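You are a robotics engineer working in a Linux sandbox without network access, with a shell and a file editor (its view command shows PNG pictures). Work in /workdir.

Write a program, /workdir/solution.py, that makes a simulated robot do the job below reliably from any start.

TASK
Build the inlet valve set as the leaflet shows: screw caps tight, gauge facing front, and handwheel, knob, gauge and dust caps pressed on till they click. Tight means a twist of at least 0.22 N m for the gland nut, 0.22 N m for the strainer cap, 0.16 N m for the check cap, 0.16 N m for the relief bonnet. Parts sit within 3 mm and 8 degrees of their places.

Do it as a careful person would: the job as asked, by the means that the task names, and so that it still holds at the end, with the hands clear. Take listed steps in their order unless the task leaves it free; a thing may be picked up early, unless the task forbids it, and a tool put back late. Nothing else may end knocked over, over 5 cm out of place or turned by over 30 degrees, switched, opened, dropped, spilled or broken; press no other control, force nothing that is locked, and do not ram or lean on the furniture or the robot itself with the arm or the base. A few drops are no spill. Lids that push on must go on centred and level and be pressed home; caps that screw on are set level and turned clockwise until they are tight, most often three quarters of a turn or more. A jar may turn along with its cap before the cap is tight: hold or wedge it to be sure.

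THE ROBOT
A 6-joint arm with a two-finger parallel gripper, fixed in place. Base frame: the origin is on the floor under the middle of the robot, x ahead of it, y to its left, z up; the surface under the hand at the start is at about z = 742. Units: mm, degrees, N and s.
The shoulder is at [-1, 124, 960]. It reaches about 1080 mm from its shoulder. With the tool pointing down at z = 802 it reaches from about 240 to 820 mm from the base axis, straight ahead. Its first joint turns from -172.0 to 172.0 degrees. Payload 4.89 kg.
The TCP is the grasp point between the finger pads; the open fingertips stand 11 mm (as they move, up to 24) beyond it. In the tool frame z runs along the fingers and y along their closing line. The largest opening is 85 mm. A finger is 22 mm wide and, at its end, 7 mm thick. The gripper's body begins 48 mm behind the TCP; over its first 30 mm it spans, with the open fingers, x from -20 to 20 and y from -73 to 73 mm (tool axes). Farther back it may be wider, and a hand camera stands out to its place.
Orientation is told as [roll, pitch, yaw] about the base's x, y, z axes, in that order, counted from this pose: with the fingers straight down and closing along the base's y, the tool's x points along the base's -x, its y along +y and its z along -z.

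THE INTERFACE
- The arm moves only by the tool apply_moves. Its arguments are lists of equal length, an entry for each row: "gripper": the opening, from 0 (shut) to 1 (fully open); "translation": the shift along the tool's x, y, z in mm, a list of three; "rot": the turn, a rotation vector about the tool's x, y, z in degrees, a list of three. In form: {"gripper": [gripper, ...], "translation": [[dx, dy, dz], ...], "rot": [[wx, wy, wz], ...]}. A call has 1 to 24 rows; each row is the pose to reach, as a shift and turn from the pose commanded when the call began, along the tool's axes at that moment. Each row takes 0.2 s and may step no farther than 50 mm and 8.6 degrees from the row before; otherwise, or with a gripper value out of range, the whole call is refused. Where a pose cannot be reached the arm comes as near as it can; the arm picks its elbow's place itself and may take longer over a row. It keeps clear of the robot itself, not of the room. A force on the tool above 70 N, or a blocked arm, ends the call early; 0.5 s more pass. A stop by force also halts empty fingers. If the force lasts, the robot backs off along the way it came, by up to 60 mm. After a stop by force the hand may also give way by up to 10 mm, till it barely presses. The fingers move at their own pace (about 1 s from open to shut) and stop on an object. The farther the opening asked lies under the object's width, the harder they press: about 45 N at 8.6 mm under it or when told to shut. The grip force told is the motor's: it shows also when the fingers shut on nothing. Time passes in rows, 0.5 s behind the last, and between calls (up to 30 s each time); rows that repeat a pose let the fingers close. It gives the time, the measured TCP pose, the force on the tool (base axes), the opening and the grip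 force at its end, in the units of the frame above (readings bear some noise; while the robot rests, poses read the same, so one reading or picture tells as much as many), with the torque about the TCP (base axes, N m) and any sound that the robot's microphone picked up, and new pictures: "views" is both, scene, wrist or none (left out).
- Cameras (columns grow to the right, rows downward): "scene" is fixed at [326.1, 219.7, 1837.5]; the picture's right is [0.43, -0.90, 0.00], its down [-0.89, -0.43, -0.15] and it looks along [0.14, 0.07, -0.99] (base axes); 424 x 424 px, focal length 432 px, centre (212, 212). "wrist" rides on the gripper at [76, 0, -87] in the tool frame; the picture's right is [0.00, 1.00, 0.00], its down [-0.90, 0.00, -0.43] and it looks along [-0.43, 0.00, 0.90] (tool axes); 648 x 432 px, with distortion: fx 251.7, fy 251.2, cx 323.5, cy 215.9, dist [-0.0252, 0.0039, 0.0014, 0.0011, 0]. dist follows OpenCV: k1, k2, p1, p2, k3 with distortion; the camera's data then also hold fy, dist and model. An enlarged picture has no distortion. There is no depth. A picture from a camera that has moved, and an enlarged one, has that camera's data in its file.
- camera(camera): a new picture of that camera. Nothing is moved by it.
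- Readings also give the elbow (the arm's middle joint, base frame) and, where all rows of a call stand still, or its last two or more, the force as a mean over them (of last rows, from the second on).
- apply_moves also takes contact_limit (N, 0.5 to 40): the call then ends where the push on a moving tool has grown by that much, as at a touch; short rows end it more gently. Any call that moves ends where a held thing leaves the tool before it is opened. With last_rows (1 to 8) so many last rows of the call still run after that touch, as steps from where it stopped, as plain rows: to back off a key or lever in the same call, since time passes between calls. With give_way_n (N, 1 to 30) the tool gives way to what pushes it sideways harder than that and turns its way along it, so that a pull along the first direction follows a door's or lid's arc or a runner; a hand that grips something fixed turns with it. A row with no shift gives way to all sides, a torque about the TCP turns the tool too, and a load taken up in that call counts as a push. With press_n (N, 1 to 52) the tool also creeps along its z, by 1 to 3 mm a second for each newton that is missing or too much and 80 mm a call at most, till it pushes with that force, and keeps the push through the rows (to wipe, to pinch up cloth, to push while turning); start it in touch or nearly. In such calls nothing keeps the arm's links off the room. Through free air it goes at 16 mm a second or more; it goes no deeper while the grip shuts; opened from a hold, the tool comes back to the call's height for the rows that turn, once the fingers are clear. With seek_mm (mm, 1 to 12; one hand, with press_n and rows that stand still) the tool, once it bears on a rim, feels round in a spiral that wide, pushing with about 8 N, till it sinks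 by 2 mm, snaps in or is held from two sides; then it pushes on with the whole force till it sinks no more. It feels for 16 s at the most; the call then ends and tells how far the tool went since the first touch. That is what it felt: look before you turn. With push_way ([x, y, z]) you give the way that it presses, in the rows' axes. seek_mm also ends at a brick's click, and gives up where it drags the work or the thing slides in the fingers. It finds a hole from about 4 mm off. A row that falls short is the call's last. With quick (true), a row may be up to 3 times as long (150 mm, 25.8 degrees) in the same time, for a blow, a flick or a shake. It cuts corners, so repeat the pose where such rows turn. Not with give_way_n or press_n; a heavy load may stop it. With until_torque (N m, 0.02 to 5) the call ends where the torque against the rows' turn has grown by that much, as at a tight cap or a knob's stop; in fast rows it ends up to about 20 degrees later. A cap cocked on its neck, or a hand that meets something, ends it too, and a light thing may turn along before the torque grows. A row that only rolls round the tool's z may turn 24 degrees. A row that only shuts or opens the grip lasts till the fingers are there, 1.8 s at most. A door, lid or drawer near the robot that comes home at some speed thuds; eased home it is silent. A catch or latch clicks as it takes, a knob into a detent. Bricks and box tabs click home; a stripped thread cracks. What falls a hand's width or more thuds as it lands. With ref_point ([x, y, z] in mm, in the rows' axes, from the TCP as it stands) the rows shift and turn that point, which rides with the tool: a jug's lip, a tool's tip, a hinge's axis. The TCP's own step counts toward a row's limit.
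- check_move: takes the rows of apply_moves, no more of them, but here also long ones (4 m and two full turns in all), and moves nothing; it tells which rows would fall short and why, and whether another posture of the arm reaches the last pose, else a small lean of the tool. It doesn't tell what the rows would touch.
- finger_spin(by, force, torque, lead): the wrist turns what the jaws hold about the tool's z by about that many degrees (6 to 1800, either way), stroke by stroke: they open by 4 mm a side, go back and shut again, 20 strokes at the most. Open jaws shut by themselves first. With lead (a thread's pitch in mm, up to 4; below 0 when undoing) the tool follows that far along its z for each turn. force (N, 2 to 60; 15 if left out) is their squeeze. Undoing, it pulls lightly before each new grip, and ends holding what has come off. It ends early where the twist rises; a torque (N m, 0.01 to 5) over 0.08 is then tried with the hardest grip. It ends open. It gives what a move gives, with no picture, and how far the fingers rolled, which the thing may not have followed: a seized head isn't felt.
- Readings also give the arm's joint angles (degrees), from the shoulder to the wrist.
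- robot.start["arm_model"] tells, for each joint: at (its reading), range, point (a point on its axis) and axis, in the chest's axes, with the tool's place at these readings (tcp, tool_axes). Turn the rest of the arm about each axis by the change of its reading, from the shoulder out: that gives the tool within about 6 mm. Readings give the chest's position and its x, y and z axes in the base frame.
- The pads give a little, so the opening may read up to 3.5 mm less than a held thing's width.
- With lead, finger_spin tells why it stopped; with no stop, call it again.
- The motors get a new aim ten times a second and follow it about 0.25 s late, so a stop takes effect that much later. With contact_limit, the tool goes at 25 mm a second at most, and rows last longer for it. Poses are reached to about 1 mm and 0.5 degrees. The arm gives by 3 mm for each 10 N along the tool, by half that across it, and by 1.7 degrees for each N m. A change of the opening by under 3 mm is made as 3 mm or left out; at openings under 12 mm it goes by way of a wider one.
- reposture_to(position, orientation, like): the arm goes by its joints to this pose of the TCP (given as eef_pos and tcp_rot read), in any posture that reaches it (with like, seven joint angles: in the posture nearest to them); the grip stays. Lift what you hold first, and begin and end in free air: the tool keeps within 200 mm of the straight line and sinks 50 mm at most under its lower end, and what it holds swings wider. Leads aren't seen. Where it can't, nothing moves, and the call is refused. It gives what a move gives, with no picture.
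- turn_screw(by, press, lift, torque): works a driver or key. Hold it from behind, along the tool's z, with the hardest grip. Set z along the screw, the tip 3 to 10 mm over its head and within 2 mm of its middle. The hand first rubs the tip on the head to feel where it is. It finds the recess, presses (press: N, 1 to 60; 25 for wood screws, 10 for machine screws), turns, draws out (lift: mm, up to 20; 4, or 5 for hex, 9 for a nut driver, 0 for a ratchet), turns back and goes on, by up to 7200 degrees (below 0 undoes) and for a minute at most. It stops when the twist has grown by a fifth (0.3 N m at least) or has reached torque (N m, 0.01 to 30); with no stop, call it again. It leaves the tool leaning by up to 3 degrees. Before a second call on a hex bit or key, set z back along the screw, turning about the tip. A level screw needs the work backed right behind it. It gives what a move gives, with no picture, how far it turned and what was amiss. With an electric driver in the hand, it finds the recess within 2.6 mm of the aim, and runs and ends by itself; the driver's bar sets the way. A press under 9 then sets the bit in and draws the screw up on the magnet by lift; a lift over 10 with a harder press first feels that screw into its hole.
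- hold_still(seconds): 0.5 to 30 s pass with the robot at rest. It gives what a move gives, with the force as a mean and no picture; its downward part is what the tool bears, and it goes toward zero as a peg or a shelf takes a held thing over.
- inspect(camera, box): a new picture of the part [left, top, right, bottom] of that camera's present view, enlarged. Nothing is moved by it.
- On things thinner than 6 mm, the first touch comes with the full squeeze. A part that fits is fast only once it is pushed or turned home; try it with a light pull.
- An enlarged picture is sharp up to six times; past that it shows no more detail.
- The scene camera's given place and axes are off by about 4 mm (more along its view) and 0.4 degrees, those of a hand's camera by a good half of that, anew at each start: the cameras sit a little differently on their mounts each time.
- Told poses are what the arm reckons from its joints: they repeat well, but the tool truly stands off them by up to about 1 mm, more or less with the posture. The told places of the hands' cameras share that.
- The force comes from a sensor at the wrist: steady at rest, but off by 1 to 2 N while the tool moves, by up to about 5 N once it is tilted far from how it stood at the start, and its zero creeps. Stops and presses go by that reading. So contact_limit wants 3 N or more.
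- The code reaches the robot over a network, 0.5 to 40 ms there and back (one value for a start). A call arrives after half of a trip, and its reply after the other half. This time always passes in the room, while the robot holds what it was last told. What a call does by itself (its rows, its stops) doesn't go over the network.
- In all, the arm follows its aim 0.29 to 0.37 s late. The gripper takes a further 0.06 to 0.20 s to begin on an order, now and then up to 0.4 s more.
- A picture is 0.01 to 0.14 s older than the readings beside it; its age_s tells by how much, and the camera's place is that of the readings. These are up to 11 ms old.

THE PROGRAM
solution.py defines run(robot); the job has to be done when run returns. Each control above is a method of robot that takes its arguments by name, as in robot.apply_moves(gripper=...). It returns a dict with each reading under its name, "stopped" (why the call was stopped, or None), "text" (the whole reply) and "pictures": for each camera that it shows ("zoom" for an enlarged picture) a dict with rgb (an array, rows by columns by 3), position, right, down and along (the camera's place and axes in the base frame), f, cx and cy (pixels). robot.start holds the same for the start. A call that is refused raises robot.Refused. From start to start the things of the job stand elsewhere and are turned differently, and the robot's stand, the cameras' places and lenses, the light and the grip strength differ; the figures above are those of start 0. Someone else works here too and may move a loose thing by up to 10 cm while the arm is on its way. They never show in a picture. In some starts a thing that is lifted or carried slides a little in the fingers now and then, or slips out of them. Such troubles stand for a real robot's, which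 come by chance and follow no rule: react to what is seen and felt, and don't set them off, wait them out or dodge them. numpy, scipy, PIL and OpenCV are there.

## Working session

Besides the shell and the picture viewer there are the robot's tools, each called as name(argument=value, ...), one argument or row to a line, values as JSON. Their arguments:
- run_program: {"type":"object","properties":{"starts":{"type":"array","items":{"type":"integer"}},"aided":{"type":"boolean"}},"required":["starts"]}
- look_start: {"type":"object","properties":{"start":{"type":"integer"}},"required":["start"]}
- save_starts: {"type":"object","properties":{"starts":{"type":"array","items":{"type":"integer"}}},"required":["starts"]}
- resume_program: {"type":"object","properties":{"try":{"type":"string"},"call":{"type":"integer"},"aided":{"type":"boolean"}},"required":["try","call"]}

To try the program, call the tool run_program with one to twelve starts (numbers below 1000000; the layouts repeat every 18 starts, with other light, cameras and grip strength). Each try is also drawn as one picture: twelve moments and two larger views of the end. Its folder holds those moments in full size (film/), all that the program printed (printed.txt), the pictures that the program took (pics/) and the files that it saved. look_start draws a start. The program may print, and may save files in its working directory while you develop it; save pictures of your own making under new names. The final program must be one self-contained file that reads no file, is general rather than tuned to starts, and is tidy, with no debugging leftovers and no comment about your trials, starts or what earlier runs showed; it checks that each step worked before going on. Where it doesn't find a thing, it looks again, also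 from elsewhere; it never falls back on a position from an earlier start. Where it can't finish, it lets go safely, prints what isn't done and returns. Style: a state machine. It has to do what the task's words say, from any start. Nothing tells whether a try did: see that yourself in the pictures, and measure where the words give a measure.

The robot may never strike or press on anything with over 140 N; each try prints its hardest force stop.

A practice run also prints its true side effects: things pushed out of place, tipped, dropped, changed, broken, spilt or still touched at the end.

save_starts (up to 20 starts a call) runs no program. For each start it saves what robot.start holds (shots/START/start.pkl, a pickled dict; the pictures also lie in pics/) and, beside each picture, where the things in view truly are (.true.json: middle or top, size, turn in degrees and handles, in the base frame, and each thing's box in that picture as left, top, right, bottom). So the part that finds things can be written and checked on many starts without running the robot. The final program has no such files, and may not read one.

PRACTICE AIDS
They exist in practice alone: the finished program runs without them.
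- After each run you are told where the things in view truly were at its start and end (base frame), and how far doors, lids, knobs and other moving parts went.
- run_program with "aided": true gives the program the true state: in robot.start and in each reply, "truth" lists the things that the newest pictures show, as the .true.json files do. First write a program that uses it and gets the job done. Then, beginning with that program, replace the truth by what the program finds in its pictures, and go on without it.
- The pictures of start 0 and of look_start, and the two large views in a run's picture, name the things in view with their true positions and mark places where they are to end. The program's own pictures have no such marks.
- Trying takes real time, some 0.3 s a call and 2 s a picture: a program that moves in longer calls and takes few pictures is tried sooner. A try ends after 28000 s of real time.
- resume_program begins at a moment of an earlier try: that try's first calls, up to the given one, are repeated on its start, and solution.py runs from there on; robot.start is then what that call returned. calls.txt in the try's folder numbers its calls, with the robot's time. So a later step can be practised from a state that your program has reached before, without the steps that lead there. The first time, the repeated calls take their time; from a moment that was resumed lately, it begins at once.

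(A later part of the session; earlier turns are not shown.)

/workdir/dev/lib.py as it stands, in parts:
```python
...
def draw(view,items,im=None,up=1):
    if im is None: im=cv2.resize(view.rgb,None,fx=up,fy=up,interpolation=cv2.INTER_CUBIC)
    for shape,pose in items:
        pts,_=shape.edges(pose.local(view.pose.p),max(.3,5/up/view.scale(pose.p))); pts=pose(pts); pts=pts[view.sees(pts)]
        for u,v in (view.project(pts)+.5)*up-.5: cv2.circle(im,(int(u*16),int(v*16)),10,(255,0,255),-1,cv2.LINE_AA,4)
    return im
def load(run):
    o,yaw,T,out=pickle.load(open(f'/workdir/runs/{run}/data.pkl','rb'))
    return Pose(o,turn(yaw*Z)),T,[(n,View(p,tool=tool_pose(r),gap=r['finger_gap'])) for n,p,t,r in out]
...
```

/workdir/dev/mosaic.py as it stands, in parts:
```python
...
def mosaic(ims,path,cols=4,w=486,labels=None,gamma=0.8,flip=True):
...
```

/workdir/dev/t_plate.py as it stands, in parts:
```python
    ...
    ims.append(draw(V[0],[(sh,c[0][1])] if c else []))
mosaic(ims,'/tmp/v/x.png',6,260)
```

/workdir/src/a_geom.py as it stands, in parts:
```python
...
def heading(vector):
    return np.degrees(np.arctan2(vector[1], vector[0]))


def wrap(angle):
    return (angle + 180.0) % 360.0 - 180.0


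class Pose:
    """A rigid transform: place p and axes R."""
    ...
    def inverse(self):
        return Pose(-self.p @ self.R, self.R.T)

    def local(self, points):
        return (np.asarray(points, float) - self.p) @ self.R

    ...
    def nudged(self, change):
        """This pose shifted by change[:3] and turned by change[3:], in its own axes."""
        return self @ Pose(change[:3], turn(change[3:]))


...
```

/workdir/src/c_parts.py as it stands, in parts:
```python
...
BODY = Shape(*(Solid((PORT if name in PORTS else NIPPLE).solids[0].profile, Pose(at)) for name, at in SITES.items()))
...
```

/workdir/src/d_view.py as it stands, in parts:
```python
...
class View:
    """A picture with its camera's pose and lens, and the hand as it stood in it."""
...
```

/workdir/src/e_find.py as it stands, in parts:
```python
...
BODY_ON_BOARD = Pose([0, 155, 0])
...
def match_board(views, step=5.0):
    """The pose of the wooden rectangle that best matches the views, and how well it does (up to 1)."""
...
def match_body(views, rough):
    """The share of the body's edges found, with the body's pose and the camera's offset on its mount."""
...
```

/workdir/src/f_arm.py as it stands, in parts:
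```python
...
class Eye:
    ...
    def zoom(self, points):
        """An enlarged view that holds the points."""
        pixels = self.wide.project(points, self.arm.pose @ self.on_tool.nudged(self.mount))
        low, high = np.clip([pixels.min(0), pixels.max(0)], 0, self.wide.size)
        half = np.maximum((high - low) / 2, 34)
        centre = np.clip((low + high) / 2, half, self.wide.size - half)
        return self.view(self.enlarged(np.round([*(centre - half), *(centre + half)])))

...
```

run_program(
  starts=[1023,1025,1008,1009,1010,1011,1012,1013],
)

```text
start 1023: the program ran to its end; ended at 1382 s after 644 calls; force stops 0; side effects: none; picture: runs/025_start1023/film.png
truly, at the start (base frame, mm): seat bush middle [248.0, 557.0, 769.0], turned -169.0 degrees; tap spindle middle [179.0, 540.0, 787.0], turned 176.0 degrees; strainer basket middle [375.0, 509.0, 778.0], turned 21.0 degrees; fibre seal middle [365.0, 440.0, 772.0], turned -44.0 degrees; fibre seal middle [508.0, 300.0, 772.0], turned -44.0 degrees; check poppet middle [204.0, 730.0, 759.0], turned -137.0 degrees; check spring middle [394.0, 621.0, 775.0], turned -44.0 degrees; relief piston middle [416.0, 253.0, 775.0], turned -175.0 degrees; relief spring middle [650.0, 309.0, 777.0], turned -130.0 degrees; spring collar middle [688.0, 334.0, 774.0], turned -44.0 degrees; gland nut middle [336.0, 347.0, 770.0], turned -2.0 degrees; tap handwheel middle [294.0, 719.0, 768.0], turned -44.0 degrees; strainer cap middle [358.0, 655.0, 779.0], turned -162.0 degrees; check cap middle [396.0, 392.0, 780.0], turned 113.0 degrees; relief bonnet middle [529.0, 231.0, 778.0], turned 170.0 degrees; test knob middle [683.0, 129.0, 769.0], turned -44.0 degrees
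truly, at the end (base frame, mm): fibre seal middle [640.0, 389.0, 829.0], turned -44.0 degrees; gland nut middle [451.0, 574.0, 827.0], turned -6.0 degrees; tap handwheel middle [451.0, 574.0, 868.0], turned -44.0 degrees; strainer cap middle [498.0, 528.0, 831.0], turned -169.0 degrees; check cap middle [545.0, 482.0, 832.0], turned 116.0 degrees; relief bonnet middle [592.0, 436.0, 844.0], turned 49.0 degrees; test knob middle [592.0, 436.0, 875.0], turned -44.0 degrees; pressure gauge middle [640.0, 389.0, 857.0], turned -44.0 degrees; dust cap middle [442.0, 518.0, 812.0], turned -89.0 degrees; dust cap middle [584.0, 380.0, 812.0], turned -44.0 degrees; valve body middle [537.0, 473.0, 794.0], turned -44.0 degrees; valve kit board middle [503.0, 438.0, 764.0], turned -44.0 degrees; valve set leaflet middle [725.0, 652.0, 882.0], turned -37.0 degrees
The valve set is built.

start 1025: the program ran to its end; ended at 1359 s after 613 calls; force stops 0; side effects: none; picture: runs/025_start1025/film.png
truly, at the start (base frame, mm): seat bush middle [461.0, 232.0, 739.0], turned 45.0 degrees; tap spindle middle [396.0, 433.0, 769.0], turned 175.0 degrees; strainer basket middle [581.0, 278.0, 760.0], turned 29.0 degrees; fibre seal middle [529.0, 303.0, 754.0], turned -59.0 degrees; fibre seal middle [631.0, 131.0, 754.0], turned -59.0 degrees; check poppet middle [466.0, 311.0, 760.0], turned -155.0 degrees; check spring middle [572.0, 362.0, 757.0], turned 107.0 degrees; relief piston middle [631.0, 47.0, 769.0], turned 65.0 degrees; relief spring middle [642.0, -63.0, 747.0], turned -160.0 degrees; spring collar middle [814.0, 117.0, 756.0], turned -59.0 degrees; gland nut middle [377.0, 492.0, 757.0], turned -90.0 degrees; tap handwheel middle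 [529.0, 602.0, 750.0], turned -55.0 degrees; strainer cap middle [568.0, 530.0, 761.0], turned -59.0 degrees; check cap middle [574.0, 196.0, 762.0], turned -78.0 degrees; relief bonnet middle [720.0, -136.0, 757.0], turned -59.0 degrees; test knob middle [757.0, -80.0, 751.0], turned -59.0 degrees
truly, at the end (base frame, mm): fibre seal middle [782.0, 183.0, 812.0], turned -59.0 degrees; gland nut middle [647.0, 410.0, 809.0], turned -100.0 degrees; tap handwheel middle [647.0, 410.0, 850.0], turned -57.0 degrees; strainer cap middle [680.0, 353.0, 813.0], turned -61.0 degrees; check cap middle [714.0, 297.0, 814.0], turned -69.0 degrees; relief bonnet middle [748.0, 240.0, 826.0], turned -141.0 degrees; test knob middle [748.0, 240.0, 858.0], turned -59.0 degrees; pressure gauge middle [782.0, 183.0, 839.0], turned -59.0 degrees; dust cap middle [624.0, 358.0, 794.0], turned -44.0 degrees; dust cap middle [725.0, 188.0, 794.0], turned -59.0 degrees; valve body middle [704.0, 290.0, 776.0], turned -59.0 degrees; valve kit board middle [662.0, 266.0, 746.0], turned -59.0 degrees; valve set leaflet middle [936.0, 425.0, 864.0], turned -62.0 degrees
The valve set is built.

start 1008: the program ran to its end; ended at 1427 s after 668 calls; force stops 0; side effects: none; picture: runs/025_start1008/film.png
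truly, at the start (base frame, mm): seat bush middle [219.0, 510.0, 750.0], turned 3.0 degrees; tap spindle middle [367.0, 259.0, 750.0], turned 106.0 degrees; strainer basket middle [570.0, 296.0, 771.0], turned -130.0 degrees; fibre seal middle [449.0, 363.0, 765.0], turned -56.0 degrees; fibre seal middle [561.0, 197.0, 765.0], turned -56.0 degrees; check poppet middle [415.0, 508.0, 771.0], turned -102.0 degrees; check spring middle [637.0, 530.0, 768.0], turned -78.0 degrees; relief piston middle [615.0, -91.0, 749.0], turned 83.0 degrees; relief spring middle [529.0, 145.0, 770.0], turned -175.0 degrees; spring collar middle [744.0, 194.0, 767.0], turned -56.0 degrees; gland nut middle [379.0, 392.0, 768.0], turned -17.0 degrees; tap handwheel middle [436.0, 650.0, 761.0], turned -56.0 degrees; strainer cap middle [476.0, 592.0, 772.0], turned -56.0 degrees; check cap middle [518.0, 257.0, 773.0], turned -55.0 degrees; relief bonnet middle [571.0, -65.0, 760.0], turned 126.0 degrees; test knob middle [698.0, -6.0, 762.0], turned -56.0 degrees
truly, at the end (base frame, mm): fibre seal middle [708.0, 258.0, 822.0], turned -56.0 degrees; gland nut middle [561.0, 477.0, 820.0], turned -34.0 degrees; tap handwheel middle [561.0, 476.0, 861.0], turned -56.0 degrees; strainer cap middle [598.0, 422.0, 824.0], turned -61.0 degrees; check cap middle [634.0, 367.0, 825.0], turned -49.0 degrees; relief bonnet middle [671.0, 312.0, 837.0], turned 46.0 degrees; test knob middle [671.0, 312.0, 868.0], turned -56.0 degrees; pressure gauge middle [708.0, 258.0, 850.0], turned -56.0 degrees; dust cap middle [541.0, 423.0, 805.0], turned -41.0 degrees; dust cap middle [652.0, 259.0, 805.0], turned -48.0 degrees; valve body middle [624.0, 360.0, 787.0], turned -56.0 degrees; valve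 kit board middle [584.0, 333.0, 757.0], turned -56.0 degrees; valve set leaflet middle [841.0, 466.0, 875.0], turned -53.0 degrees
The valve set is built.

start 1009: the program ran to its end; ended at 1370 s after 633 calls; force stops 0; side effects: none; picture: runs/025_start1009/film.png
truly, at the start (base frame, mm): seat bush middle [492.0, 191.0, 766.0], turned -60.0 degrees; tap spindle middle [451.0, 299.0, 784.0], turned 68.0 degrees; strainer basket middle [463.0, 362.0, 775.0], turned -48.0 degrees; fibre seal middle [505.0, 282.0, 770.0], turned -53.0 degrees; fibre seal middle [624.0, 122.0, 770.0], turned -53.0 degrees; check poppet middle [458.0, 254.0, 775.0], turned -116.0 degrees; check spring middle [654.0, 473.0, 772.0], turned -77.0 degrees; relief piston middle [593.0, 158.0, 784.0], turned -129.0 degrees; relief spring middle [553.0, 124.0, 775.0], turned -80.0 degrees; spring collar middle [807.0, 127.0, 771.0], turned -53.0 degrees; gland nut middle [319.0, 465.0, 773.0], turned -95.0 degrees; tap handwheel middle [478.0, 568.0, 765.0], turned -53.0 degrees; strainer cap middle [520.0, 512.0, 777.0], turned -53.0 degrees; check cap middle [539.0, 219.0, 778.0], turned -130.0 degrees; relief bonnet middle [596.0, -139.0, 764.0], turned -70.0 degrees; test knob middle [771.0, -74.0, 766.0], turned -53.0 degrees
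truly, at the end (base frame, mm): fibre seal middle [768.0, 189.0, 827.0], turned -53.0 degrees; gland nut middle [610.0, 401.0, 824.0], turned -102.0 degrees; tap handwheel middle [611.0, 401.0, 865.0], turned -53.0 degrees; strainer cap middle [650.0, 348.0, 829.0], turned -49.0 degrees; check cap middle [689.0, 295.0, 830.0], turned -126.0 degrees; relief bonnet middle [729.0, 242.0, 842.0], turned -63.0 degrees; test knob middle [729.0, 242.0, 873.0], turned -53.0 degrees; pressure gauge middle [768.0, 189.0, 854.0], turned -53.0 degrees; dust cap middle [593.0, 347.0, 809.0], turned 99.0 degrees; dust cap middle [712.0, 188.0, 809.0], turned 171.0 degrees; valve body middle [680.0, 288.0, 791.0], turned -53.0 degrees; valve kit board middle [641.0, 259.0, 761.0], turned -53.0 degrees; valve set leaflet middle [861.0, 472.0, 879.0], turned -56.0 degrees
seat bush, CALIBRATE: the valve body doesn't match its pictures
seat bush, CALIBRATE: the valve body doesn't match its pictures
The valve set is built.

start 1010: the program ran to its end; ended at 1437 s after 680 calls; force stops 0; side effects: none; picture: runs/025_start1010/film.png
truly, at the start (base frame, mm): seat bush middle [341.0, 452.0, 756.0], turned -120.0 degrees; tap spindle middle [339.0, 233.0, 774.0], turned -71.0 degrees; strainer basket middle [666.0, 202.0, 777.0], turned -162.0 degrees; fibre seal middle [452.0, 159.0, 771.0], turned -77.0 degrees; fibre seal middle [496.0, -36.0, 771.0], turned -77.0 degrees; check poppet middle [506.0, 341.0, 777.0], turned 92.0 degrees; check spring middle [475.0, 283.0, 774.0], turned -16.0 degrees; relief piston middle [458.0, -108.0, 786.0], turned -52.0 degrees; relief spring middle [432.0, -163.0, 764.0], turned 33.0 degrees; spring collar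 middle [665.0, -106.0, 773.0], turned -77.0 degrees; gland nut middle [389.0, 131.0, 774.0], turned -46.0 degrees; tap handwheel middle [545.0, 431.0, 767.0], turned -77.0 degrees; strainer cap middle [561.0, 363.0, 778.0], turned -77.0 degrees; check cap middle [474.0, 62.0, 779.0], turned -77.0 degrees; relief bonnet middle [515.0, -94.0, 777.0], turned 163.0 degrees; test knob middle [549.0, -275.0, 768.0], turned -77.0 degrees
truly, at the end (base frame, mm): fibre seal middle [654.0, -34.0, 828.0], turned -17.0 degrees; gland nut middle [597.0, 224.0, 825.0], turned -57.0 degrees; tap handwheel middle [597.0, 225.0, 867.0], turned -77.0 degrees; strainer cap middle [612.0, 160.0, 830.0], turned -73.0 degrees; check cap middle [626.0, 96.0, 831.0], turned -72.0 degrees; relief bonnet middle [641.0, 31.0, 843.0], turned 65.0 degrees; test knob middle [641.0, 31.0, 874.0], turned -77.0 degrees; pressure gauge middle [655.0, -33.0, 855.0], turned -77.0 degrees; dust cap middle [560.0, 182.0, 811.0], turned -143.0 degrees; dust cap middle [603.0, -11.0, 811.0], turned -80.0 degrees; valve body middle [614.0, 93.0, 793.0], turned -77.0 degrees; valve kit board middle [567.0, 82.0, 763.0], turned -77.0 degrees; valve set leaflet middle [903.0, 30.0, 880.0], turned -80.0 degrees
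pressure gauge, INSERT: the part slipped out of the fingers
The valve set is built.

start 1011: the program ran to its end; ended at 1340 s after 592 calls; force stops 0; side effects: none; picture: runs/025_start1011/film.png
truly, at the start (base frame, mm): seat bush middle [315.0, 571.0, 747.0], turned -70.0 degrees; tap spindle middle [398.0, 381.0, 748.0], turned -71.0 degrees; strainer basket middle [767.0, 465.0, 768.0], turned 133.0 degrees; fibre seal middle [545.0, 395.0, 763.0], turned -54.0 degrees; fibre seal middle [663.0, 233.0, 763.0], turned -54.0 degrees; check poppet middle [499.0, 359.0, 768.0], turned 123.0 degrees; check spring middle [708.0, 559.0, 765.0], turned 99.0 degrees; relief piston middle [800.0, 176.0, 777.0], turned 61.0 degrees; relief spring middle [847.0, 135.0, 768.0], turned 95.0 degrees; spring collar middle [846.0, 237.0, 764.0], turned -54.0 degrees; gland nut middle [372.0, 478.0, 753.0], turned -70.0 degrees; tap handwheel middle [521.0, 681.0, 758.0], turned -54.0 degrees; strainer cap middle [563.0, 625.0, 770.0], turned -54.0 degrees; check cap middle [604.0, 314.0, 770.0], turned -54.0 degrees; relief bonnet middle [745.0, 219.0, 769.0], turned 22.0 degrees; test knob middle [807.0, 36.0, 759.0], turned -54.0 degrees
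truly, at the end (base frame, mm): fibre seal middle [808.0, 299.0, 820.0], turned -54.0 degrees; gland nut middle [652.0, 512.0, 817.0], turned -85.0 degrees; tap handwheel middle [652.0, 513.0, 858.0], turned -54.0 degrees; strainer cap middle [691.0, 459.0, 821.0], turned -56.0 degrees; check cap middle [730.0, 406.0, 822.0], turned -48.0 degrees; relief bonnet middle [769.0, 352.0, 835.0], turned 87.0 degrees; test knob middle [769.0, 352.0, 866.0], turned -54.0 degrees; pressure gauge middle [808.0, 299.0, 847.0], turned -54.0 degrees; dust cap middle [634.0, 458.0, 802.0], turned -39.0 degrees; dust cap middle [751.0, 299.0, 802.0], turned -54.0 degrees; valve body middle [720.0, 399.0, 784.0], turned -54.0 degrees; valve kit board middle [681.0, 370.0, 754.0], turned -54.0 degrees; valve set leaflet middle [898.0, 600.0, 872.0], turned -52.0 degrees
The valve set is built.

start 1012: the program ran to its end; ended at 1959 s after 931 calls; force stops 0; side effects: none; picture: runs/025_start1012/film.png
truly, at the start (base frame, mm): seat bush middle [361.0, 509.0, 769.0], turned -96.0 degrees; tap spindle middle [485.0, 515.0, 787.0], turned -36.0 degrees; strainer basket middle [550.0, 552.0, 778.0], turned 68.0 degrees; fibre seal middle [532.0, 389.0, 772.0], turned -53.0 degrees; fibre seal middle [651.0, 229.0, 772.0], turned -53.0 degrees; check poppet middle [531.0, 329.0, 778.0], turned -87.0 degrees; check spring middle [509.0, 473.0, 775.0], turned -169.0 degrees; relief piston middle [740.0, -46.0, 775.0], turned -166.0 degrees; relief spring middle [744.0, 197.0, 777.0], turned 161.0 degrees; spring collar middle [834.0, 234.0, 774.0], turned -53.0 degrees; gland nut middle [431.0, 370.0, 768.0], turned 18.0 degrees; tap handwheel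 middle [505.0, 675.0, 768.0], turned -53.0 degrees; strainer cap middle [547.0, 619.0, 779.0], turned -53.0 degrees; check cap middle [603.0, 289.0, 780.0], turned -134.0 degrees; relief bonnet middle [880.0, 61.0, 775.0], turned -53.0 degrees; test knob middle [798.0, 33.0, 769.0], turned -53.0 degrees
truly, at the end (base frame, mm): fibre seal middle [795.0, 296.0, 829.0], turned -53.0 degrees; gland nut middle [638.0, 508.0, 826.0], turned 3.0 degrees; tap handwheel middle [638.0, 509.0, 868.0], turned -53.0 degrees; strainer cap middle [677.0, 455.0, 831.0], turned -56.0 degrees; check cap middle [716.0, 402.0, 832.0], turned -133.0 degrees; relief bonnet middle [756.0, 349.0, 844.0], turned 127.0 degrees; test knob middle [756.0, 349.0, 875.0], turned -53.0 degrees; pressure gauge middle [795.0, 296.0, 856.0], turned -53.0 degrees; dust cap middle [620.0, 454.0, 812.0], turned -38.0 degrees; dust cap middle [739.0, 295.0, 812.0], turned -101.0 degrees; valve body middle [707.0, 395.0, 794.0], turned -53.0 degrees; valve kit board middle [668.0, 366.0, 764.0], turned -53.0 degrees; valve set leaflet middle [939.0, 510.0, 881.0], turned -48.0 degrees
strainer basket, INSERT: the part slipped out of the fingers
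gland nut, INSERT: the part slipped out of the fingers
red dust cap, INSERT: the part doesn't go in
red dust cap, INSERT: the part doesn't go in
red dust cap, INSERT: the part doesn't go in
red dust cap, PRESS: the part didn't click
The valve set is built.

start 1013: the program ran to its end; ended at 1384 s after 669 calls; force stops 0; side effects: none; picture: runs/025_start1013/film.png
truly, at the start (base frame, mm): seat bush middle [419.0, 267.0, 762.0], turned 145.0 degrees; tap spindle middle [216.0, 397.0, 768.0], turned 1.0 degrees; strainer basket middle [386.0, 441.0, 771.0], turned 166.0 degrees; fibre seal middle [381.0, 385.0, 765.0], turned -38.0 degrees; fibre seal middle [538.0, 262.0, 765.0], turned -38.0 degrees; check poppet middle [415.0, 355.0, 771.0], turned 151.0 degrees; check spring middle [418.0, 414.0, 768.0], turned -42.0 degrees; relief piston middle [655.0, 93.0, 780.0], turned 126.0 degrees; relief spring middle [503.0, 236.0, 770.0], turned -64.0 degrees; spring collar middle [713.0, 316.0, 767.0], turned -38.0 degrees; gland nut middle [102.0, 492.0, 762.0], turned 143.0 degrees; tap handwheel middle [279.0, 653.0, 761.0], turned -38.0 degrees; strainer cap middle [334.0, 610.0, 772.0], turned -38.0 degrees; check cap middle [459.0, 323.0, 773.0], turned -38.0 degrees; relief bonnet middle [759.0, 192.0, 771.0], turned -35.0 degrees; test knob middle [725.0, 93.0, 762.0], turned -2.0 degrees
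truly, at the end (base frame, mm): fibre seal middle [659.0, 365.0, 822.0], turned -37.0 degrees; gland nut middle [451.0, 527.0, 820.0], turned 165.0 degrees; tap handwheel middle [451.0, 527.0, 861.0], turned -37.0 degrees; strainer cap middle [503.0, 486.0, 824.0], turned -40.0 degrees; check cap middle [555.0, 446.0, 825.0], turned -33.0 degrees; relief bonnet middle [607.0, 405.0, 837.0], turned -132.0 degrees; test knob middle [607.0, 405.0, 868.0], turned -5.0 degrees; pressure gauge middle [659.0, 365.0, 850.0], turned -37.0 degrees; dust cap middle [448.0, 470.0, 805.0], turned -23.0 degrees; dust cap middle [605.0, 349.0, 805.0], turned -38.0 degrees; valve body middle [547.0, 436.0, 787.0], turned -38.0 degrees; valve kit board middle [518.0, 398.0, 757.0], turned -38.0 degrees; valve set leaflet middle [699.0, 680.0, 875.0], turned -39.0 degrees
gland nut, INSERT: the part slipped out of the fingers
The valve set is built.
```

```bash
cd /workdir; ls runs/025_start1009 runs/025_start1009/pics | head -70; head -30 runs/025_start1009/calls.txt | cut -c1-200; cat runs/025_start1009/pics/00[3]*zoom.json
```

```text
runs/025_start1009:
calls.txt
film
film.png
pics
printed.txt
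solution.py

runs/025_start1009/pics:
000_scene.json
000_scene.png
000_wrist.json
000_wrist.png
001_scene.json
001_scene.png
002_wrist.json
002_wrist.png
004_zoom.json
004_zoom.png
007_zoom.json
007_zoom.png
009_zoom.json
009_zoom.png
012_zoom.json
012_zoom.png
014_zoom.json
014_zoom.png
017_zoom.json
017_zoom.png
021_scene.json
021_scene.png
022_wrist.json
022_wrist.png
024_zoom.json
024_zoom.png
027_zoom.json
027_zoom.png
029_zoom.json
029_zoom.png
032_zoom.json
032_zoom.png
034_zoom.json
034_zoom.png
037_zoom.json
037_zoom.png
041_scene.json
041_scene.png
042_wrist.json
042_wrist.png
044_zoom.json
044_zoom.png
046_zoom.json
046_zoom.png
049_zoom.json
049_zoom.png
051_zoom.json
051_zoom.png
054_zoom.json
054_zoom.png
056_zoom.json
056_zoom.png
064_zoom.json
064_zoom.png
065_zoom.json
065_zoom.png
066_zoom.json
066_zoom.png
067_zoom.json
067_zoom.png
068_zoom.json
1 0.0 s camera
2 0.0 s camera
3 4.0 s apply_moves
4 4.0 s inspect
5 6.3 s apply_moves
6 6.3 s inspect
7 10.1 s apply_moves
8 10.1 s inspect
9 13.9 s apply_moves
10 13.9 s inspect
11 17.8 s apply_moves
12 17.8 s inspect
13 21.6 s apply_moves
14 21.6 s inspect
15 52.4 s hold_still
16 55.8 s apply_moves
17 55.8 s camera
18 55.8 s camera
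19 59.0 s apply_moves
20 59.1 s inspect
21 61.3 s apply_moves
22 61.3 s inspect
23 65.1 s apply_moves
24 65.1 s inspect
25 68.9 s apply_moves
26 69.0 s inspect
27 72.8 s apply_moves
28 72.8 s inspect
29 76.9 s apply_moves
30 76.9 s inspectcat: 'runs/025_start1009/pics/00[3]*zoom.json': No such file or directory
```

View /workdir/runs/025_start1012/film.png

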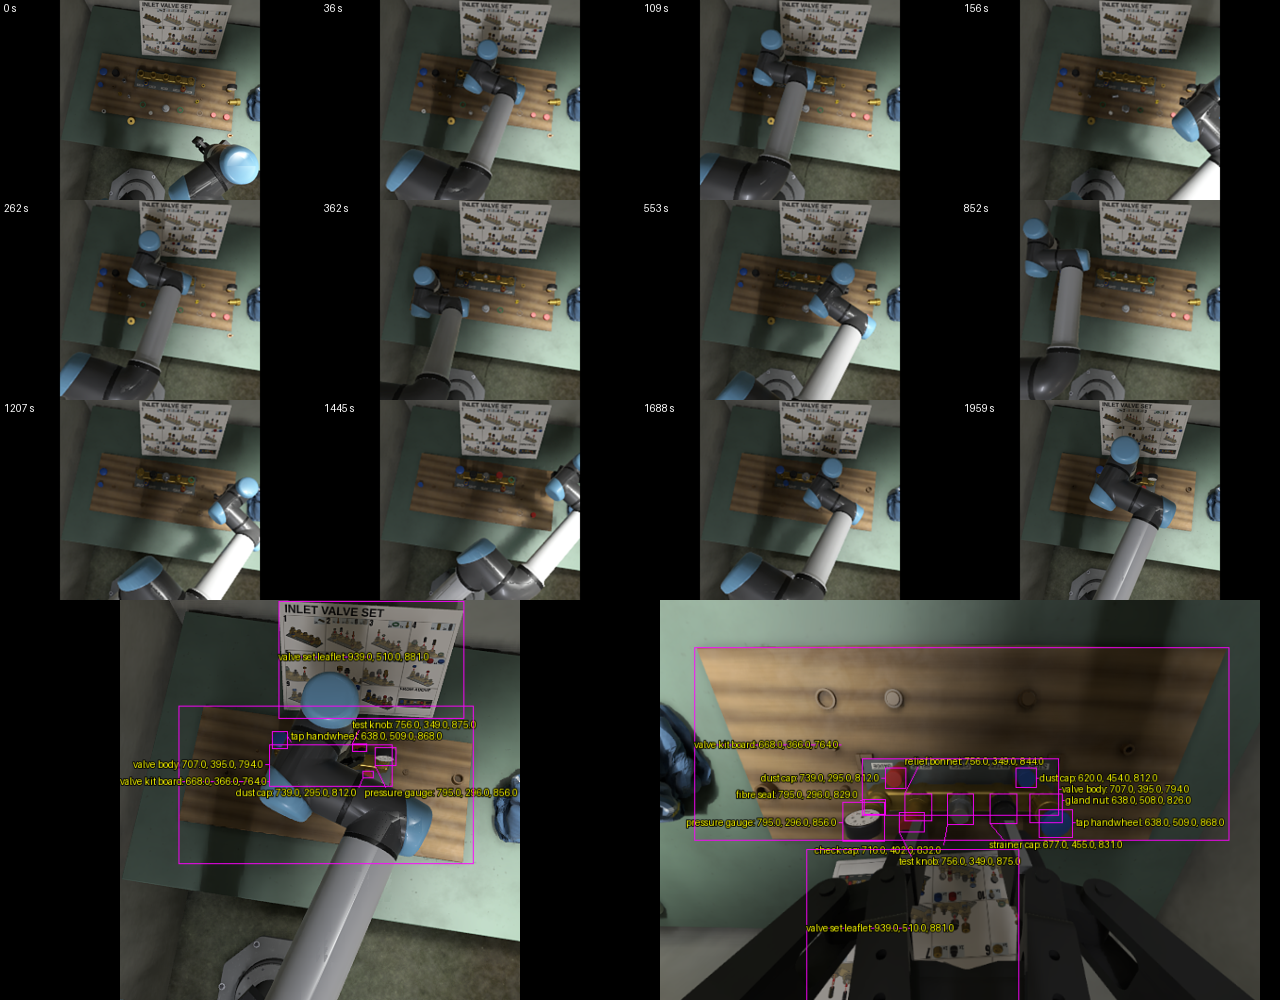

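```bash
cd /workdir && cat > /tmp/c.py <<'EOF'
from dev.lib import *
fs=sorted(glob.glob('runs/025_start1012/pics/*zoom.png'),key=lambda x:int(x.split('/')[-1].split('_')[0]))[-30:]
ims=[]
for f in fs:
    im=cv2.imread(f)[...,::-1].copy(); cv2.putText(im,f.split('/')[-1][:4],(5,40),0,1.3,(255,255,0),3); ims.append(im)
mosaic(ims,'/tmp/v/x.png',6,260)
fs=sorted(glob.glob('runs/025_start1009/pics/*zoom.png'),key=lambda x:int(x.split('/')[-1].split('_')[0]))[:18]
mosaic([cv2.imread(f)[...,::-1].copy() for f in fs],'/tmp/v/y.png',6,260)
EOF
./py /tmp/c.py; tail -120 runs/025_start1012/calls.txt | awk '{printf "%s:%s:%s ", $1,$2,substr($4,1,3)}'; cat runs/025_start1009/pics/004_zoom.json
```

```text
812:1775.1:app 813:1778.4:app 814:1779.6:app 815:1780.9:app 816:1782.1:app 817:1783.4:app 818:1784.6:app 819:1786.5:app 820:1789.0:hol 821:1790.5:app 822:1794.2:app 823:1794.2:ins 824:1796.3:app 825:1796.3:ins 826:1800.3:app 827:1800.3:ins 828:1800.3:ins 829:1800.4:ins 830:1800.4:ins 831:1800.4:ins 832:1800.4:ins 833:1803.3:app 834:1803.3:ins 835:1803.3:ins 836:1803.4:ins 837:1803.4:ins 838:1803.4:ins 839:1803.5:ins 840:1806.2:app 841:1806.2:ins 842:1806.3:ins 843:1806.3:ins 844:1806.3:ins 845:1806.3:ins 846:1806.4:ins 847:1810.6:app 848:1810.6:ins 849:1810.7:ins 850:1810.7:ins 851:1810.7:ins 852:1810.7:ins 853:1810.8:ins 854:1816.4:app 855:1817.8:app 856:1817.9:ins 857:1817.9:ins 858:1817.9:ins 859:1818.0:ins 860:1818.0:ins 861:1818.0:ins 862:1824.9:app 863:1826.0:app 864:1826.0:ins 865:1828.3:app 866:1828.3:ins 867:1836.8:app 868:1836.8:ins 869:1838.4:app 870:1839.4:app 871:1840.5:app 872:1842.7:app 873:1845.0:app 874:1846.7:app 875:1852.3:app 876:1856.8:app 877:1856.8:ins 878:1858.9:app 879:1861.1:app 880:1862.8:app 881:1864.9:app 882:1870.5:app 883:1872.0:app 884:1872.0:ins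 885:1873.9:app 886:1873.9:ins 887:1881.6:app 888:1883.0:app 889:1883.1:ins 890:1884.6:app 891:1885.6:app 892:1888.3:app 893:1890.6:app 894:1892.2:app 895:1896.8:app 896:1896.9:ins 897:1898.8:app 898:1901.0:app 899:1902.6:app 900:1904.5:app 901:1910.3:app 902:1912.0:app 903:1912.0:ins 904:1913.9:app 905:1913.9:ins 906:1918.6:app 907:1918.6:ins 908:1920.2:app 909:1921.2:app 910:1922.3:app 911:1923.3:app 912:1925.4:app 913:1927.2:app 914:1928.9:app 915:1933.8:app 916:1933.9:ins 917:1934.1:ins 918:1936.8:app 919:1939.7:app 920:1940.9:app 921:1942.2:app 922:1943.4:app 923:1944.7:app 924:1946.1:app 925:1947.6:app 926:1949.5:app 927:1953.5:app 928:1953.5:ins 929:1955.6:app 930:1955.6:ins 931:1959.5:app {"position": [649.2, 267.4, 1052.5], "right": [-0.6046, 0.7965, 0.0026], "down": [0.7203, 0.5453, 0.4287], "along": [0.34, 0.2611, -0.9034], "f": 440.3, "cx": 327.6, "cy": 335.7, "age_s": 0.042}
```

View /tmp/v/x.png

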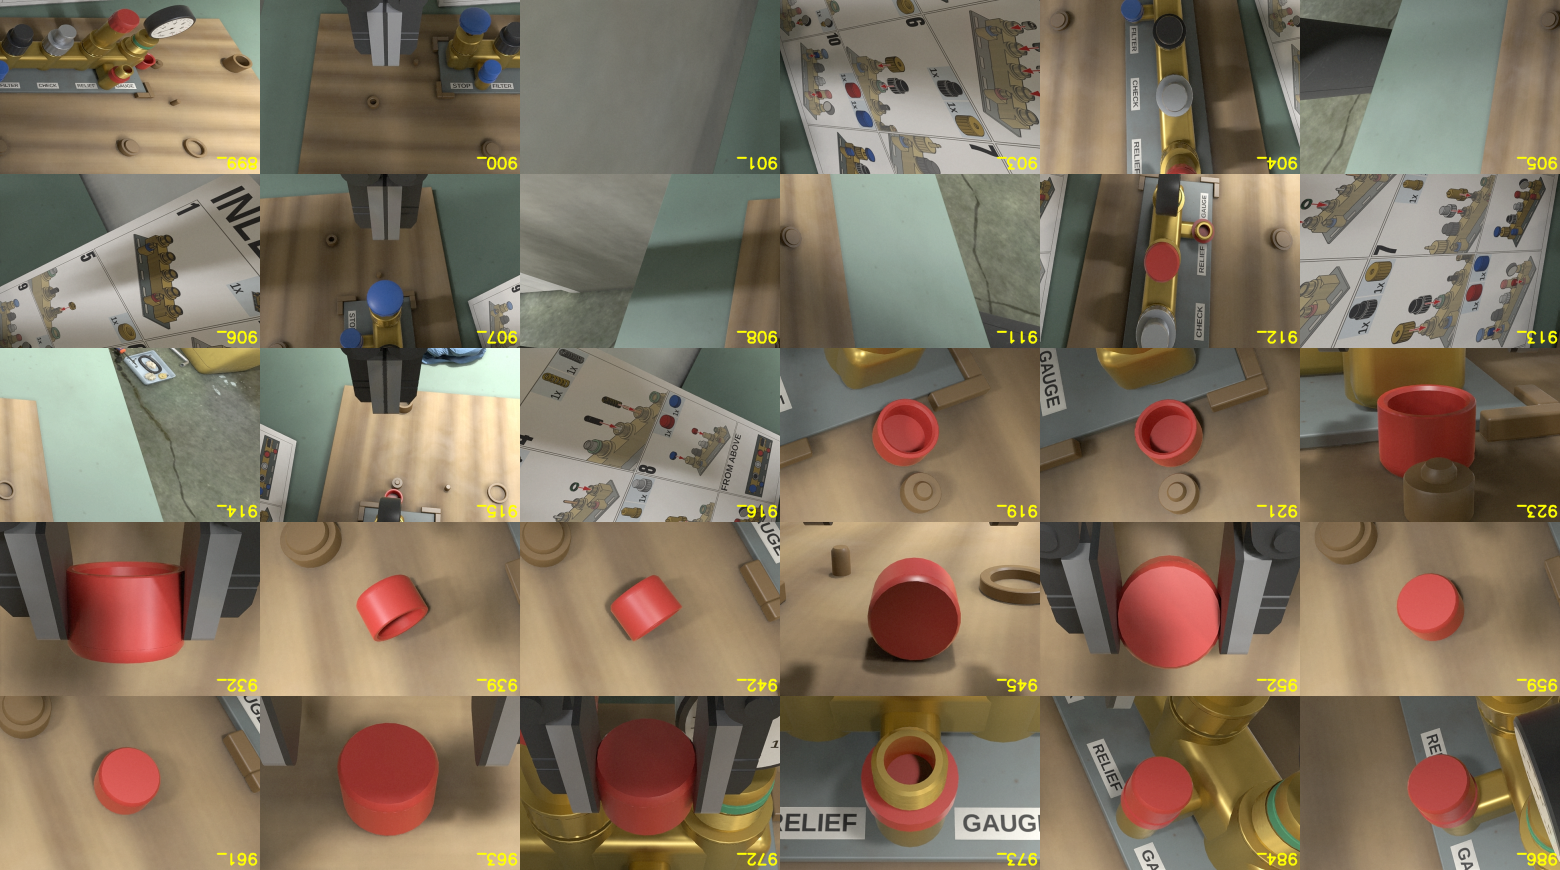

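View /tmp/v/y.png

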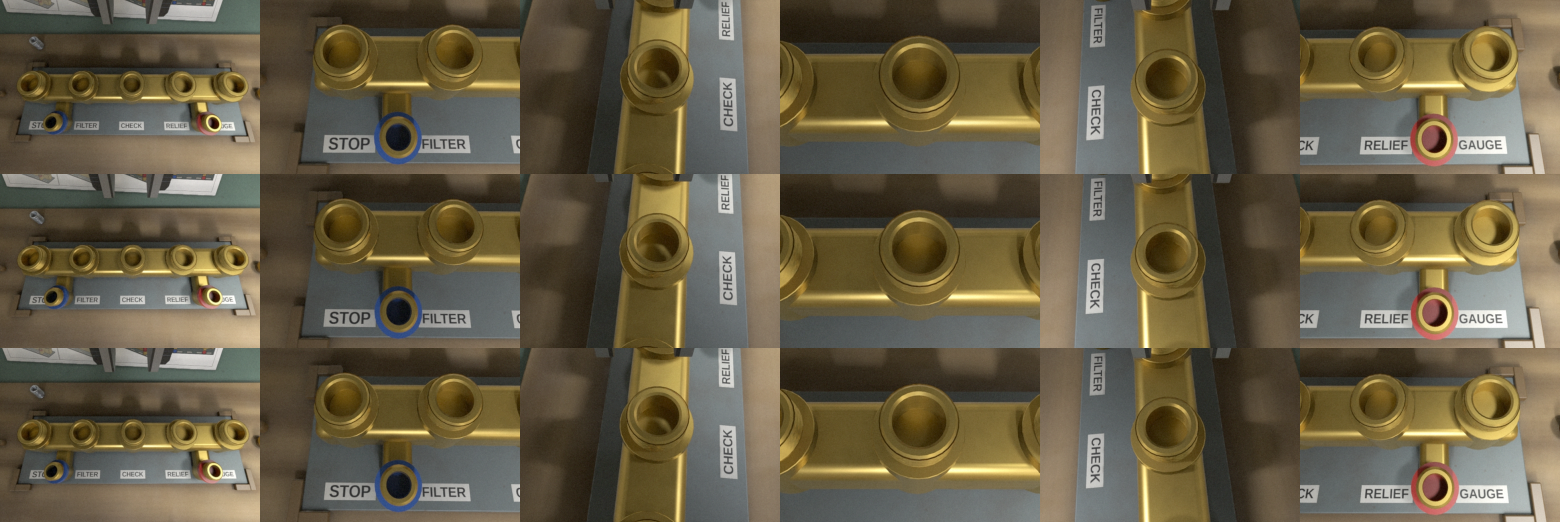

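```bash
cd /workdir && cat > /tmp/c.py <<'EOF'
from dev.lib import *
num=lambda x:int(x.split('/')[-1].split('_')[0])
fs=[f for f in sorted(glob.glob('runs/025_start1012/pics/*zoom.png'),key=num) if num(f)<880][-24:]
ims=[]
for f in fs:
    im=cv2.imread(f)[::-1,::-1,::-1].copy(); cv2.putText(im,f.split('/')[-1][:4],(5,40),0,1.3,(255,255,0),3); ims.append(im[::-1,::-1])
mosaic(ims,'/tmp/v/x.png',6,260)
EOF
./py /tmp/c.py; sed -n 735,812p runs/025_start1012/calls.txt | awk '{printf "%s:%s:%s ", $1,$2,substr($4,1,3)}'
cat > dev/t_cal.py <<'EOF'
from dev.lib import *
num=lambda x:int(x.split('/')[-1].split('_')[0])
def pic(f,gap=None):
    p=json.load(open(f[:-3]+'json')); p['rgb']=cv2.imread(f)[...,::-1].copy(); v=View(p)
    if gap is not None:
        on=Pose([76,0,-87],Rotation.from_matrix(np.column_stack([[0,1,0],[-.9,0,-.43],[-.43,0,.9]])).as_matrix()); v.tool=v.told@on.inverse(); v.gap=gap
    return v
def attempts(run):
    d=f'/workdir/runs/{run}/pics/'; Zs=sorted(glob.glob(d+'*zoom.png'),key=num)
    for k,(s,w) in enumerate(zip(sorted(glob.glob(d+'*scene.png'),key=num)[1:],sorted(glob.glob(d+'*wrist.png'),key=num)[1:])):
        board,score=match_board([pic(s),pic(w,85 if k==0 else 24)])
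        yield board@BODY_ON_BOARD,score,[pic(f,24) for f in Zs[6*k:6*k+6]]
if __name__=='__main__':
    ims=[]
    for rough,score,V in attempts(sys.argv[1]):
        t=time.time(); share,body,mount=match_body(V,rough)
        print('%.2f'%score,'rough',rough.p,'share %.3f'%share,body.p,'d',rough.local(body.p),'%.1f'%wrap(heading(body.R[:,0])-heading(rough.R[:,0])),mount,'%.0fs'%(time.time()-t))
        for v in V: v.pose=v.told.nudged(mount)
        ims+=[draw(v,[(BODY,body)]) for v in V]
    mosaic(ims,'/tmp/v/y.png',6,260)
EOF
./py dev/t_cal.py 025_start1009
```

```text
735:1524.3:app 736:1525.5:app 737:1527.0:app 738:1528.7:app 739:1530.5:app 740:1532.8:app 741:1532.8:ins 742:1534.9:app 743:1534.9:ins 744:1538.8:app 745:1538.8:ins 746:1540.7:app 747:1540.7:ins 748:1544.2:app 749:1544.2:ins 750:1545.8:app 751:1547.8:app 752:1549.7:app 753:1551.3:app 754:1557.0:app 755:1558.0:app 756:1558.0:ins 757:1558.3:ins 758:1561.1:app 759:1563.3:app 760:1564.7:app 761:1581.9:app 762:1583.4:app 763:1600.2:app 764:1601.3:app 765:1602.7:app 766:1605.2:hol 767:1607.4:app 768:1611.1:app 769:1611.1:ins 770:1611.4:ins 771:1614.1:app 772:1616.3:app 773:1617.7:app 774:1634.9:app 775:1636.4:app 776:1637.4:app 777:1654.3:app 778:1655.6:app 779:1658.2:hol 780:1660.4:app 781:1663.9:app 782:1663.9:ins 783:1664.2:ins 784:1666.9:app 785:1669.0:app 786:1670.5:app 787:1687.7:app 788:1688.8:app 789:1690.4:app 790:1707.3:app 791:1708.6:app 792:1711.1:hol 793:1713.3:app 794:1716.8:app 795:1716.8:ins 796:1717.1:ins 797:1719.8:app 798:1722.1:app 799:1723.5:app 800:1740.7:app 801:1741.8:app 802:1743.2:app 803:1744.3:app 804:1761.1:app 805:1762.4:app 806:1763.6:app 807:1764.9:app 808:1766.3:app 809:1768.8:app 810:1770.7:app 811:1772.8:app 812:1775.1:app 0.90 rough [692.92 301.11 750.  ] share 0.334 [690.71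 294.57 758.15] d [ 3.89 -5.7   8.15] -1.7 [-1.02 -0.56  0.04 -0.3   0.19  0.87] 30s
0.91 rough [692.92 301.11 750.  ] share 0.390 [690.18 294.35 758.48] d [ 3.75 -6.25  8.48] -1.2 [ 0.48 -2.22 -0.23 -0.88 -0.14  0.88] 30s
0.91 rough [692.92 301.11 750.  ] share 0.544 [689.11 294.57 757.53] d [ 2.93 -6.98  7.53] -0.3 [1.05 0.87 2.16 0.07 0.01 0.19] 12s
```

View /tmp/v/x.png

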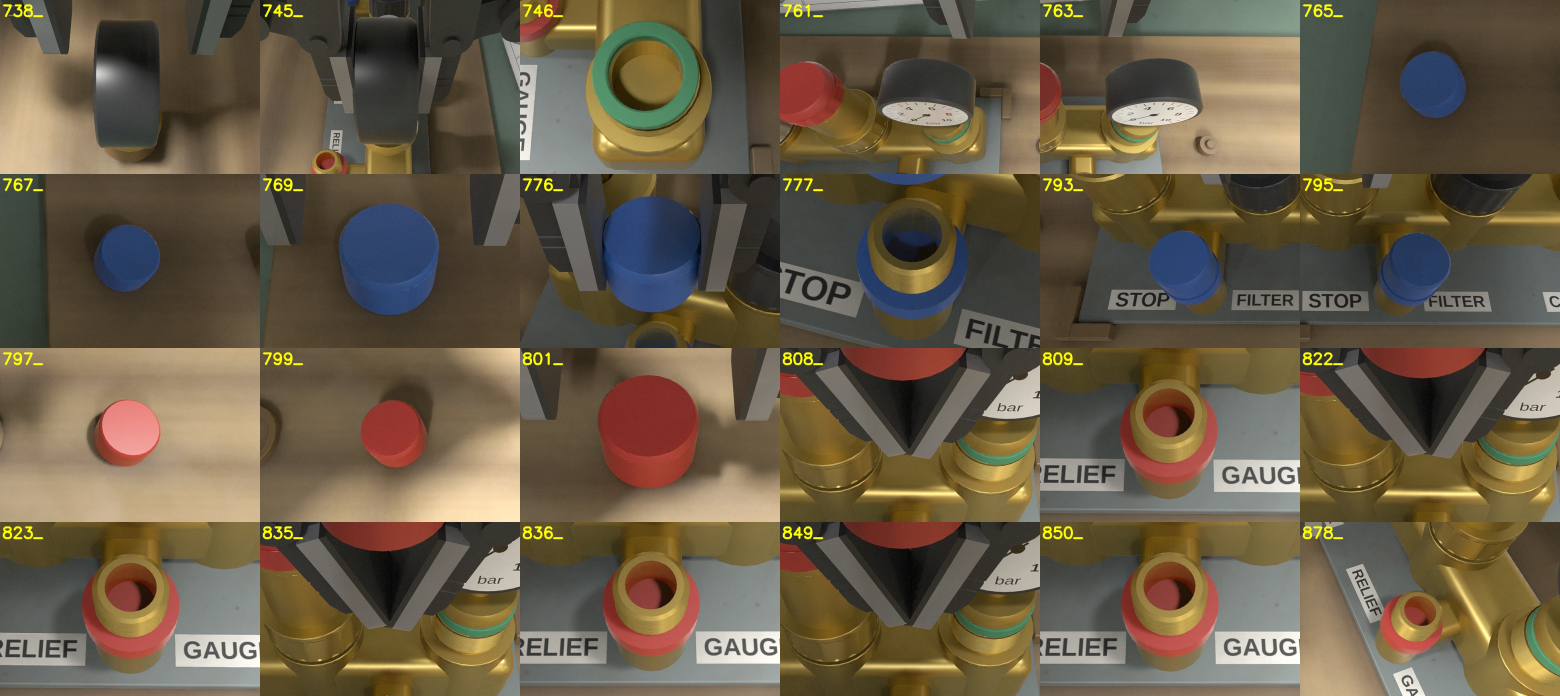

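```bash
cd /workdir && cat dev/t_load.py; ./py dev/t_load.py $(cd runs; ls -d 021* 022*) 2>&1 | cut -c1-220 | tail -30
```

```text
from dev.lib import *
import os, dev.lib as L
fits=[]; of=L.fit
def nf(*a,**k):
    o=of(*a,**k); fits.append(o); return o
L.fit=nf
for run in sorted(os.path.basename(d) for a in sys.argv[1:] for d in glob.glob('/workdir/runs/'+a+'*')):
    R=Run(run)
    for j in moments(R):
        if j.state not in('INSERT','SET_DOWN') or not j.ns: continue
        r=R.by[j.ns[0]][3]; tool=tool_pose(r); pose=tool@j.held; c=pose(j.part.shape.middle)
        T=[t for n in j.ns for t in R.by[n][3].get('truth') or [] if t['name']==TRUE.get(j.part.name,j.part.name) and length(c-t['centre'])<30]
        if not T: T=[dict(centre=c+np.nan)]
        j.arm=Fake(); j.arm.pose=tool; j.arm.gap=r['finger_gap']; j.eye=Fake(); v=R.view(j.ns[0],j.mount); j.eye.close_up=lambda *a:v
        fits.clear(); j.measure_load(); new=tool@j.held; ax=swing(tool.axis,-Z)@tool.R
        d=(T[0]['centre']-c)@ax; e=(new(j.part.shape.middle)-c)@ax; rot=length(rotvec(new.R@pose.R.T))
        if length(d)>1.7 or length(e)>1.2 or rot>1 or not j.part.shape.round: print(run[4:],j.state[:3],j.part.name,j.ns[0],'true',np.round(d,1),'seen',np.round(e,1),'rot %.1f'%rot,' '.join('%.0f'%(100*s) for _,s in fits))
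start115 INS pressure gauge 519 true [nan nan nan] seen [-0.1 -0.3 -0.1] rot 0.1 56 57 56 55 37 31 27 23 21 21 17 19 19 18 19 58 35 43 62 57 64 30
start117 INS pressure gauge 528 true [nan nan nan] seen [ 0.2 -0.2 -0.2] rot 0.1 57 59 57 47 35 32 32 22 22 19 17 17 18 17 18 54 51 40 65 60 64 49
start118 INS tap spindle 160 true [nan nan nan] seen [ 0.4 -0.1  8.9] rot 0.2 25 30 24 21 25 28 58 56 52 32 32 29 42 38 63 36 35 43 41 33 40
start118 INS relief spring 276 true [nan nan nan] seen [-0.2 -0.   1.5] rot 0.0 41 31 46 48 35 36 38 31 33 30 29 49 47 38 41 50 42 35
start118 INS relief bonnet 431 true [nan nan nan] seen [ 2.   1.5 12.9] rot 5.4 17 20 19 19 19 19 18 20 32 31 31 22 23 22 23 34 55 32 34 30 34 27
start118 INS relief bonnet 443 true [nan nan nan] seen [ 1.2 -0.  13.3] rot 0.2 24 27 23 22 21 21 23 28 49 45 44 35 29 26 25 55 54 52 50 54 31 28
start118 INS relief bonnet 456 true [nan nan nan] seen [ 2.4 -0.3 12.1] rot 0.5 25 27 25 22 21 21 21 25 47 45 43 32 32 25 25 54 53 52 32 53 31 31
start118 INS relief bonnet 471 true [nan nan nan] seen [ 2.4  0.2 11.7] rot 0.5 26 27 26 26 24 24 23 26 45 44 32 35 33 27 25 57 49 53 34 54 31 33
start118 INS pressure gauge 593 true [nan nan nan] seen [ 0.1 -0.1 -0.2] rot 0.1 53 47 54 52 33 26 27 22 20 15 18 16 16 17 20 53 39 45 60 55 57 35
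start124 INS check spring 293 true [nan nan nan] seen [-0.1  0.1 -0.1] rot 1.9 24 27 25 15 26 17 18 12 11 14 49 32 25 38 26 25 20
start124 SET relief spring 387 true [nan nan nan] seen [ 0.1 -0.  -2. ] rot 0.1 57 68 66 58 38 20 23 17 34 35 28 33 29 27 25 66 59 62 55 61 60 58
start124 INS gland nut 467 true [nan nan nan] seen [ 0.5 -0.1  5.2] rot 0.2 23 22 24 66 66 65 63 55 16 11 11 68 68 68 69 69 50 68
start124 INS handwheel 604 true [nan nan nan] seen [-0.4  0.  -2.5] rot 0.0 40 58 58 30 17 15 12 7 8 58 50 48 51 59 48 58
start124 INS pressure gauge 672 true [nan nan nan] seen [-0.2 -0.3 -0.3] rot 0.1 60 59 61 60 40 27 22 16 13 10 10 11 8 10 9 58 47 49 64 61 65 48
start200 INS check spring 243 true [nan nan nan] seen [ 0.3 -0.1 -0.6] rot 2.8 19 27 21 15 16 9 13 14 15 17 38 21 21 23 17 25 19
start200 INS pressure gauge 516 true [nan nan nan] seen [-0.  -0.7 -0.3] rot 0.3 51 52 52 50 20 20 20 16 12 8 8 7 7 7 9 54 45 40 60 55 59 40
start202 SET relief bonnet 433 true [nan nan nan] seen [-1.1  0.1 -0.5] rot 1.4 40 40 37 44 44 26 31 32 29 22 24 20 21 21 20 59 54 59 59 59 28 18
start202 INS pressure gauge 551 true [nan nan nan] seen [ 0.3  0.1 -0.1] rot 0.1 47 45 47 45 32 28 25 23 22 21 16 15 15 12 10 47 49 30 53 49 53 36
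start203 INS check spring 239 true [nan nan nan] seen [-0.2  0.3  0.2] rot 1.6 25 18 24 16 13 13 14 16 13 14 43 23 24 32 16 21 18
start203 INS gland nut 313 true [nan nan nan] seen [-0.7  0.4  0.7] rot 1.8 48 49 48 46 49 18 14 11 11 12 12 64 52 64 65 65 53 47
start203 INS pressure gauge 551 true [nan nan nan] seen [ 0.2  0.4 -0.2] rot 0.2 56 57 56 53 35 32 25 17 16 15 13 12 11 12 10 56 55 46 63 60 62 50
start206 INS pressure gauge 535 true [nan nan nan] seen [ 0.  -0.1 -0.2] rot 0.2 54 54 55 47 37 26 18 17 14 13 10 9 9 8 8 51 39 45 58 56 58 42
start209 SET relief bonnet 455 true [nan nan nan] seen [-1.2  0.6 -1. ] rot 1.6 38 33 42 44 44 40 33 32 31 24 24 24 22 23 23 61 56 53 61 61 14 20
start209 INS pressure gauge 564 true [nan nan nan] seen [ 0.2 -0.  -0.1] rot 0.1 59 59 59 58 48 30 24 19 16 15 15 15 14 15 13 59 40 50 61 59 62 31
start210 INS relief piston 207 true [nan nan nan] seen [ 0.5  0.  -1.2] rot 0.1 60 71 67 51 32 24 33 28 18 20 17 18 18 72 63 63 36 73 19 29
start210 INS pressure gauge 590 true [nan nan nan] seen [ 0.1 -0.1 -0.4] rot 0.2 58 60 60 47 37 32 31 24 19 16 16 17 17 16 17 58 52 41 65 61 66 48
start211 INS relief piston 149 true [nan nan nan] seen [ 0.2  0.2 -1.3] rot 0.1 57 63 62 41 31 30 29 15 14 12 10 9 11 64 52 56 63 63 14 20
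start211 INS relief bonnet 475 true [nan nan nan] seen [ 0.8  0.3 -1.3] rot 0.2 39 48 45 38 27 27 19 16 16 15 16 19 19 18 11 49 47 48 48 41 24 29
start211 INS pressure gauge 563 true [nan nan nan] seen [-0.  -0.1 -0.1] rot 0.2 53 52 53 53 45 24 25 18 12 9 9 9 9 8 8 54 46 48 56 53 56 38
start212 INS pressure gauge 696 true [nan nan nan] seen [ 0.1  0.1 -0.2] rot 0.1 59 60 59 58 42 27 23 15 13 12 9 9 9 9 8 60 49 53 63 59 64 46
```

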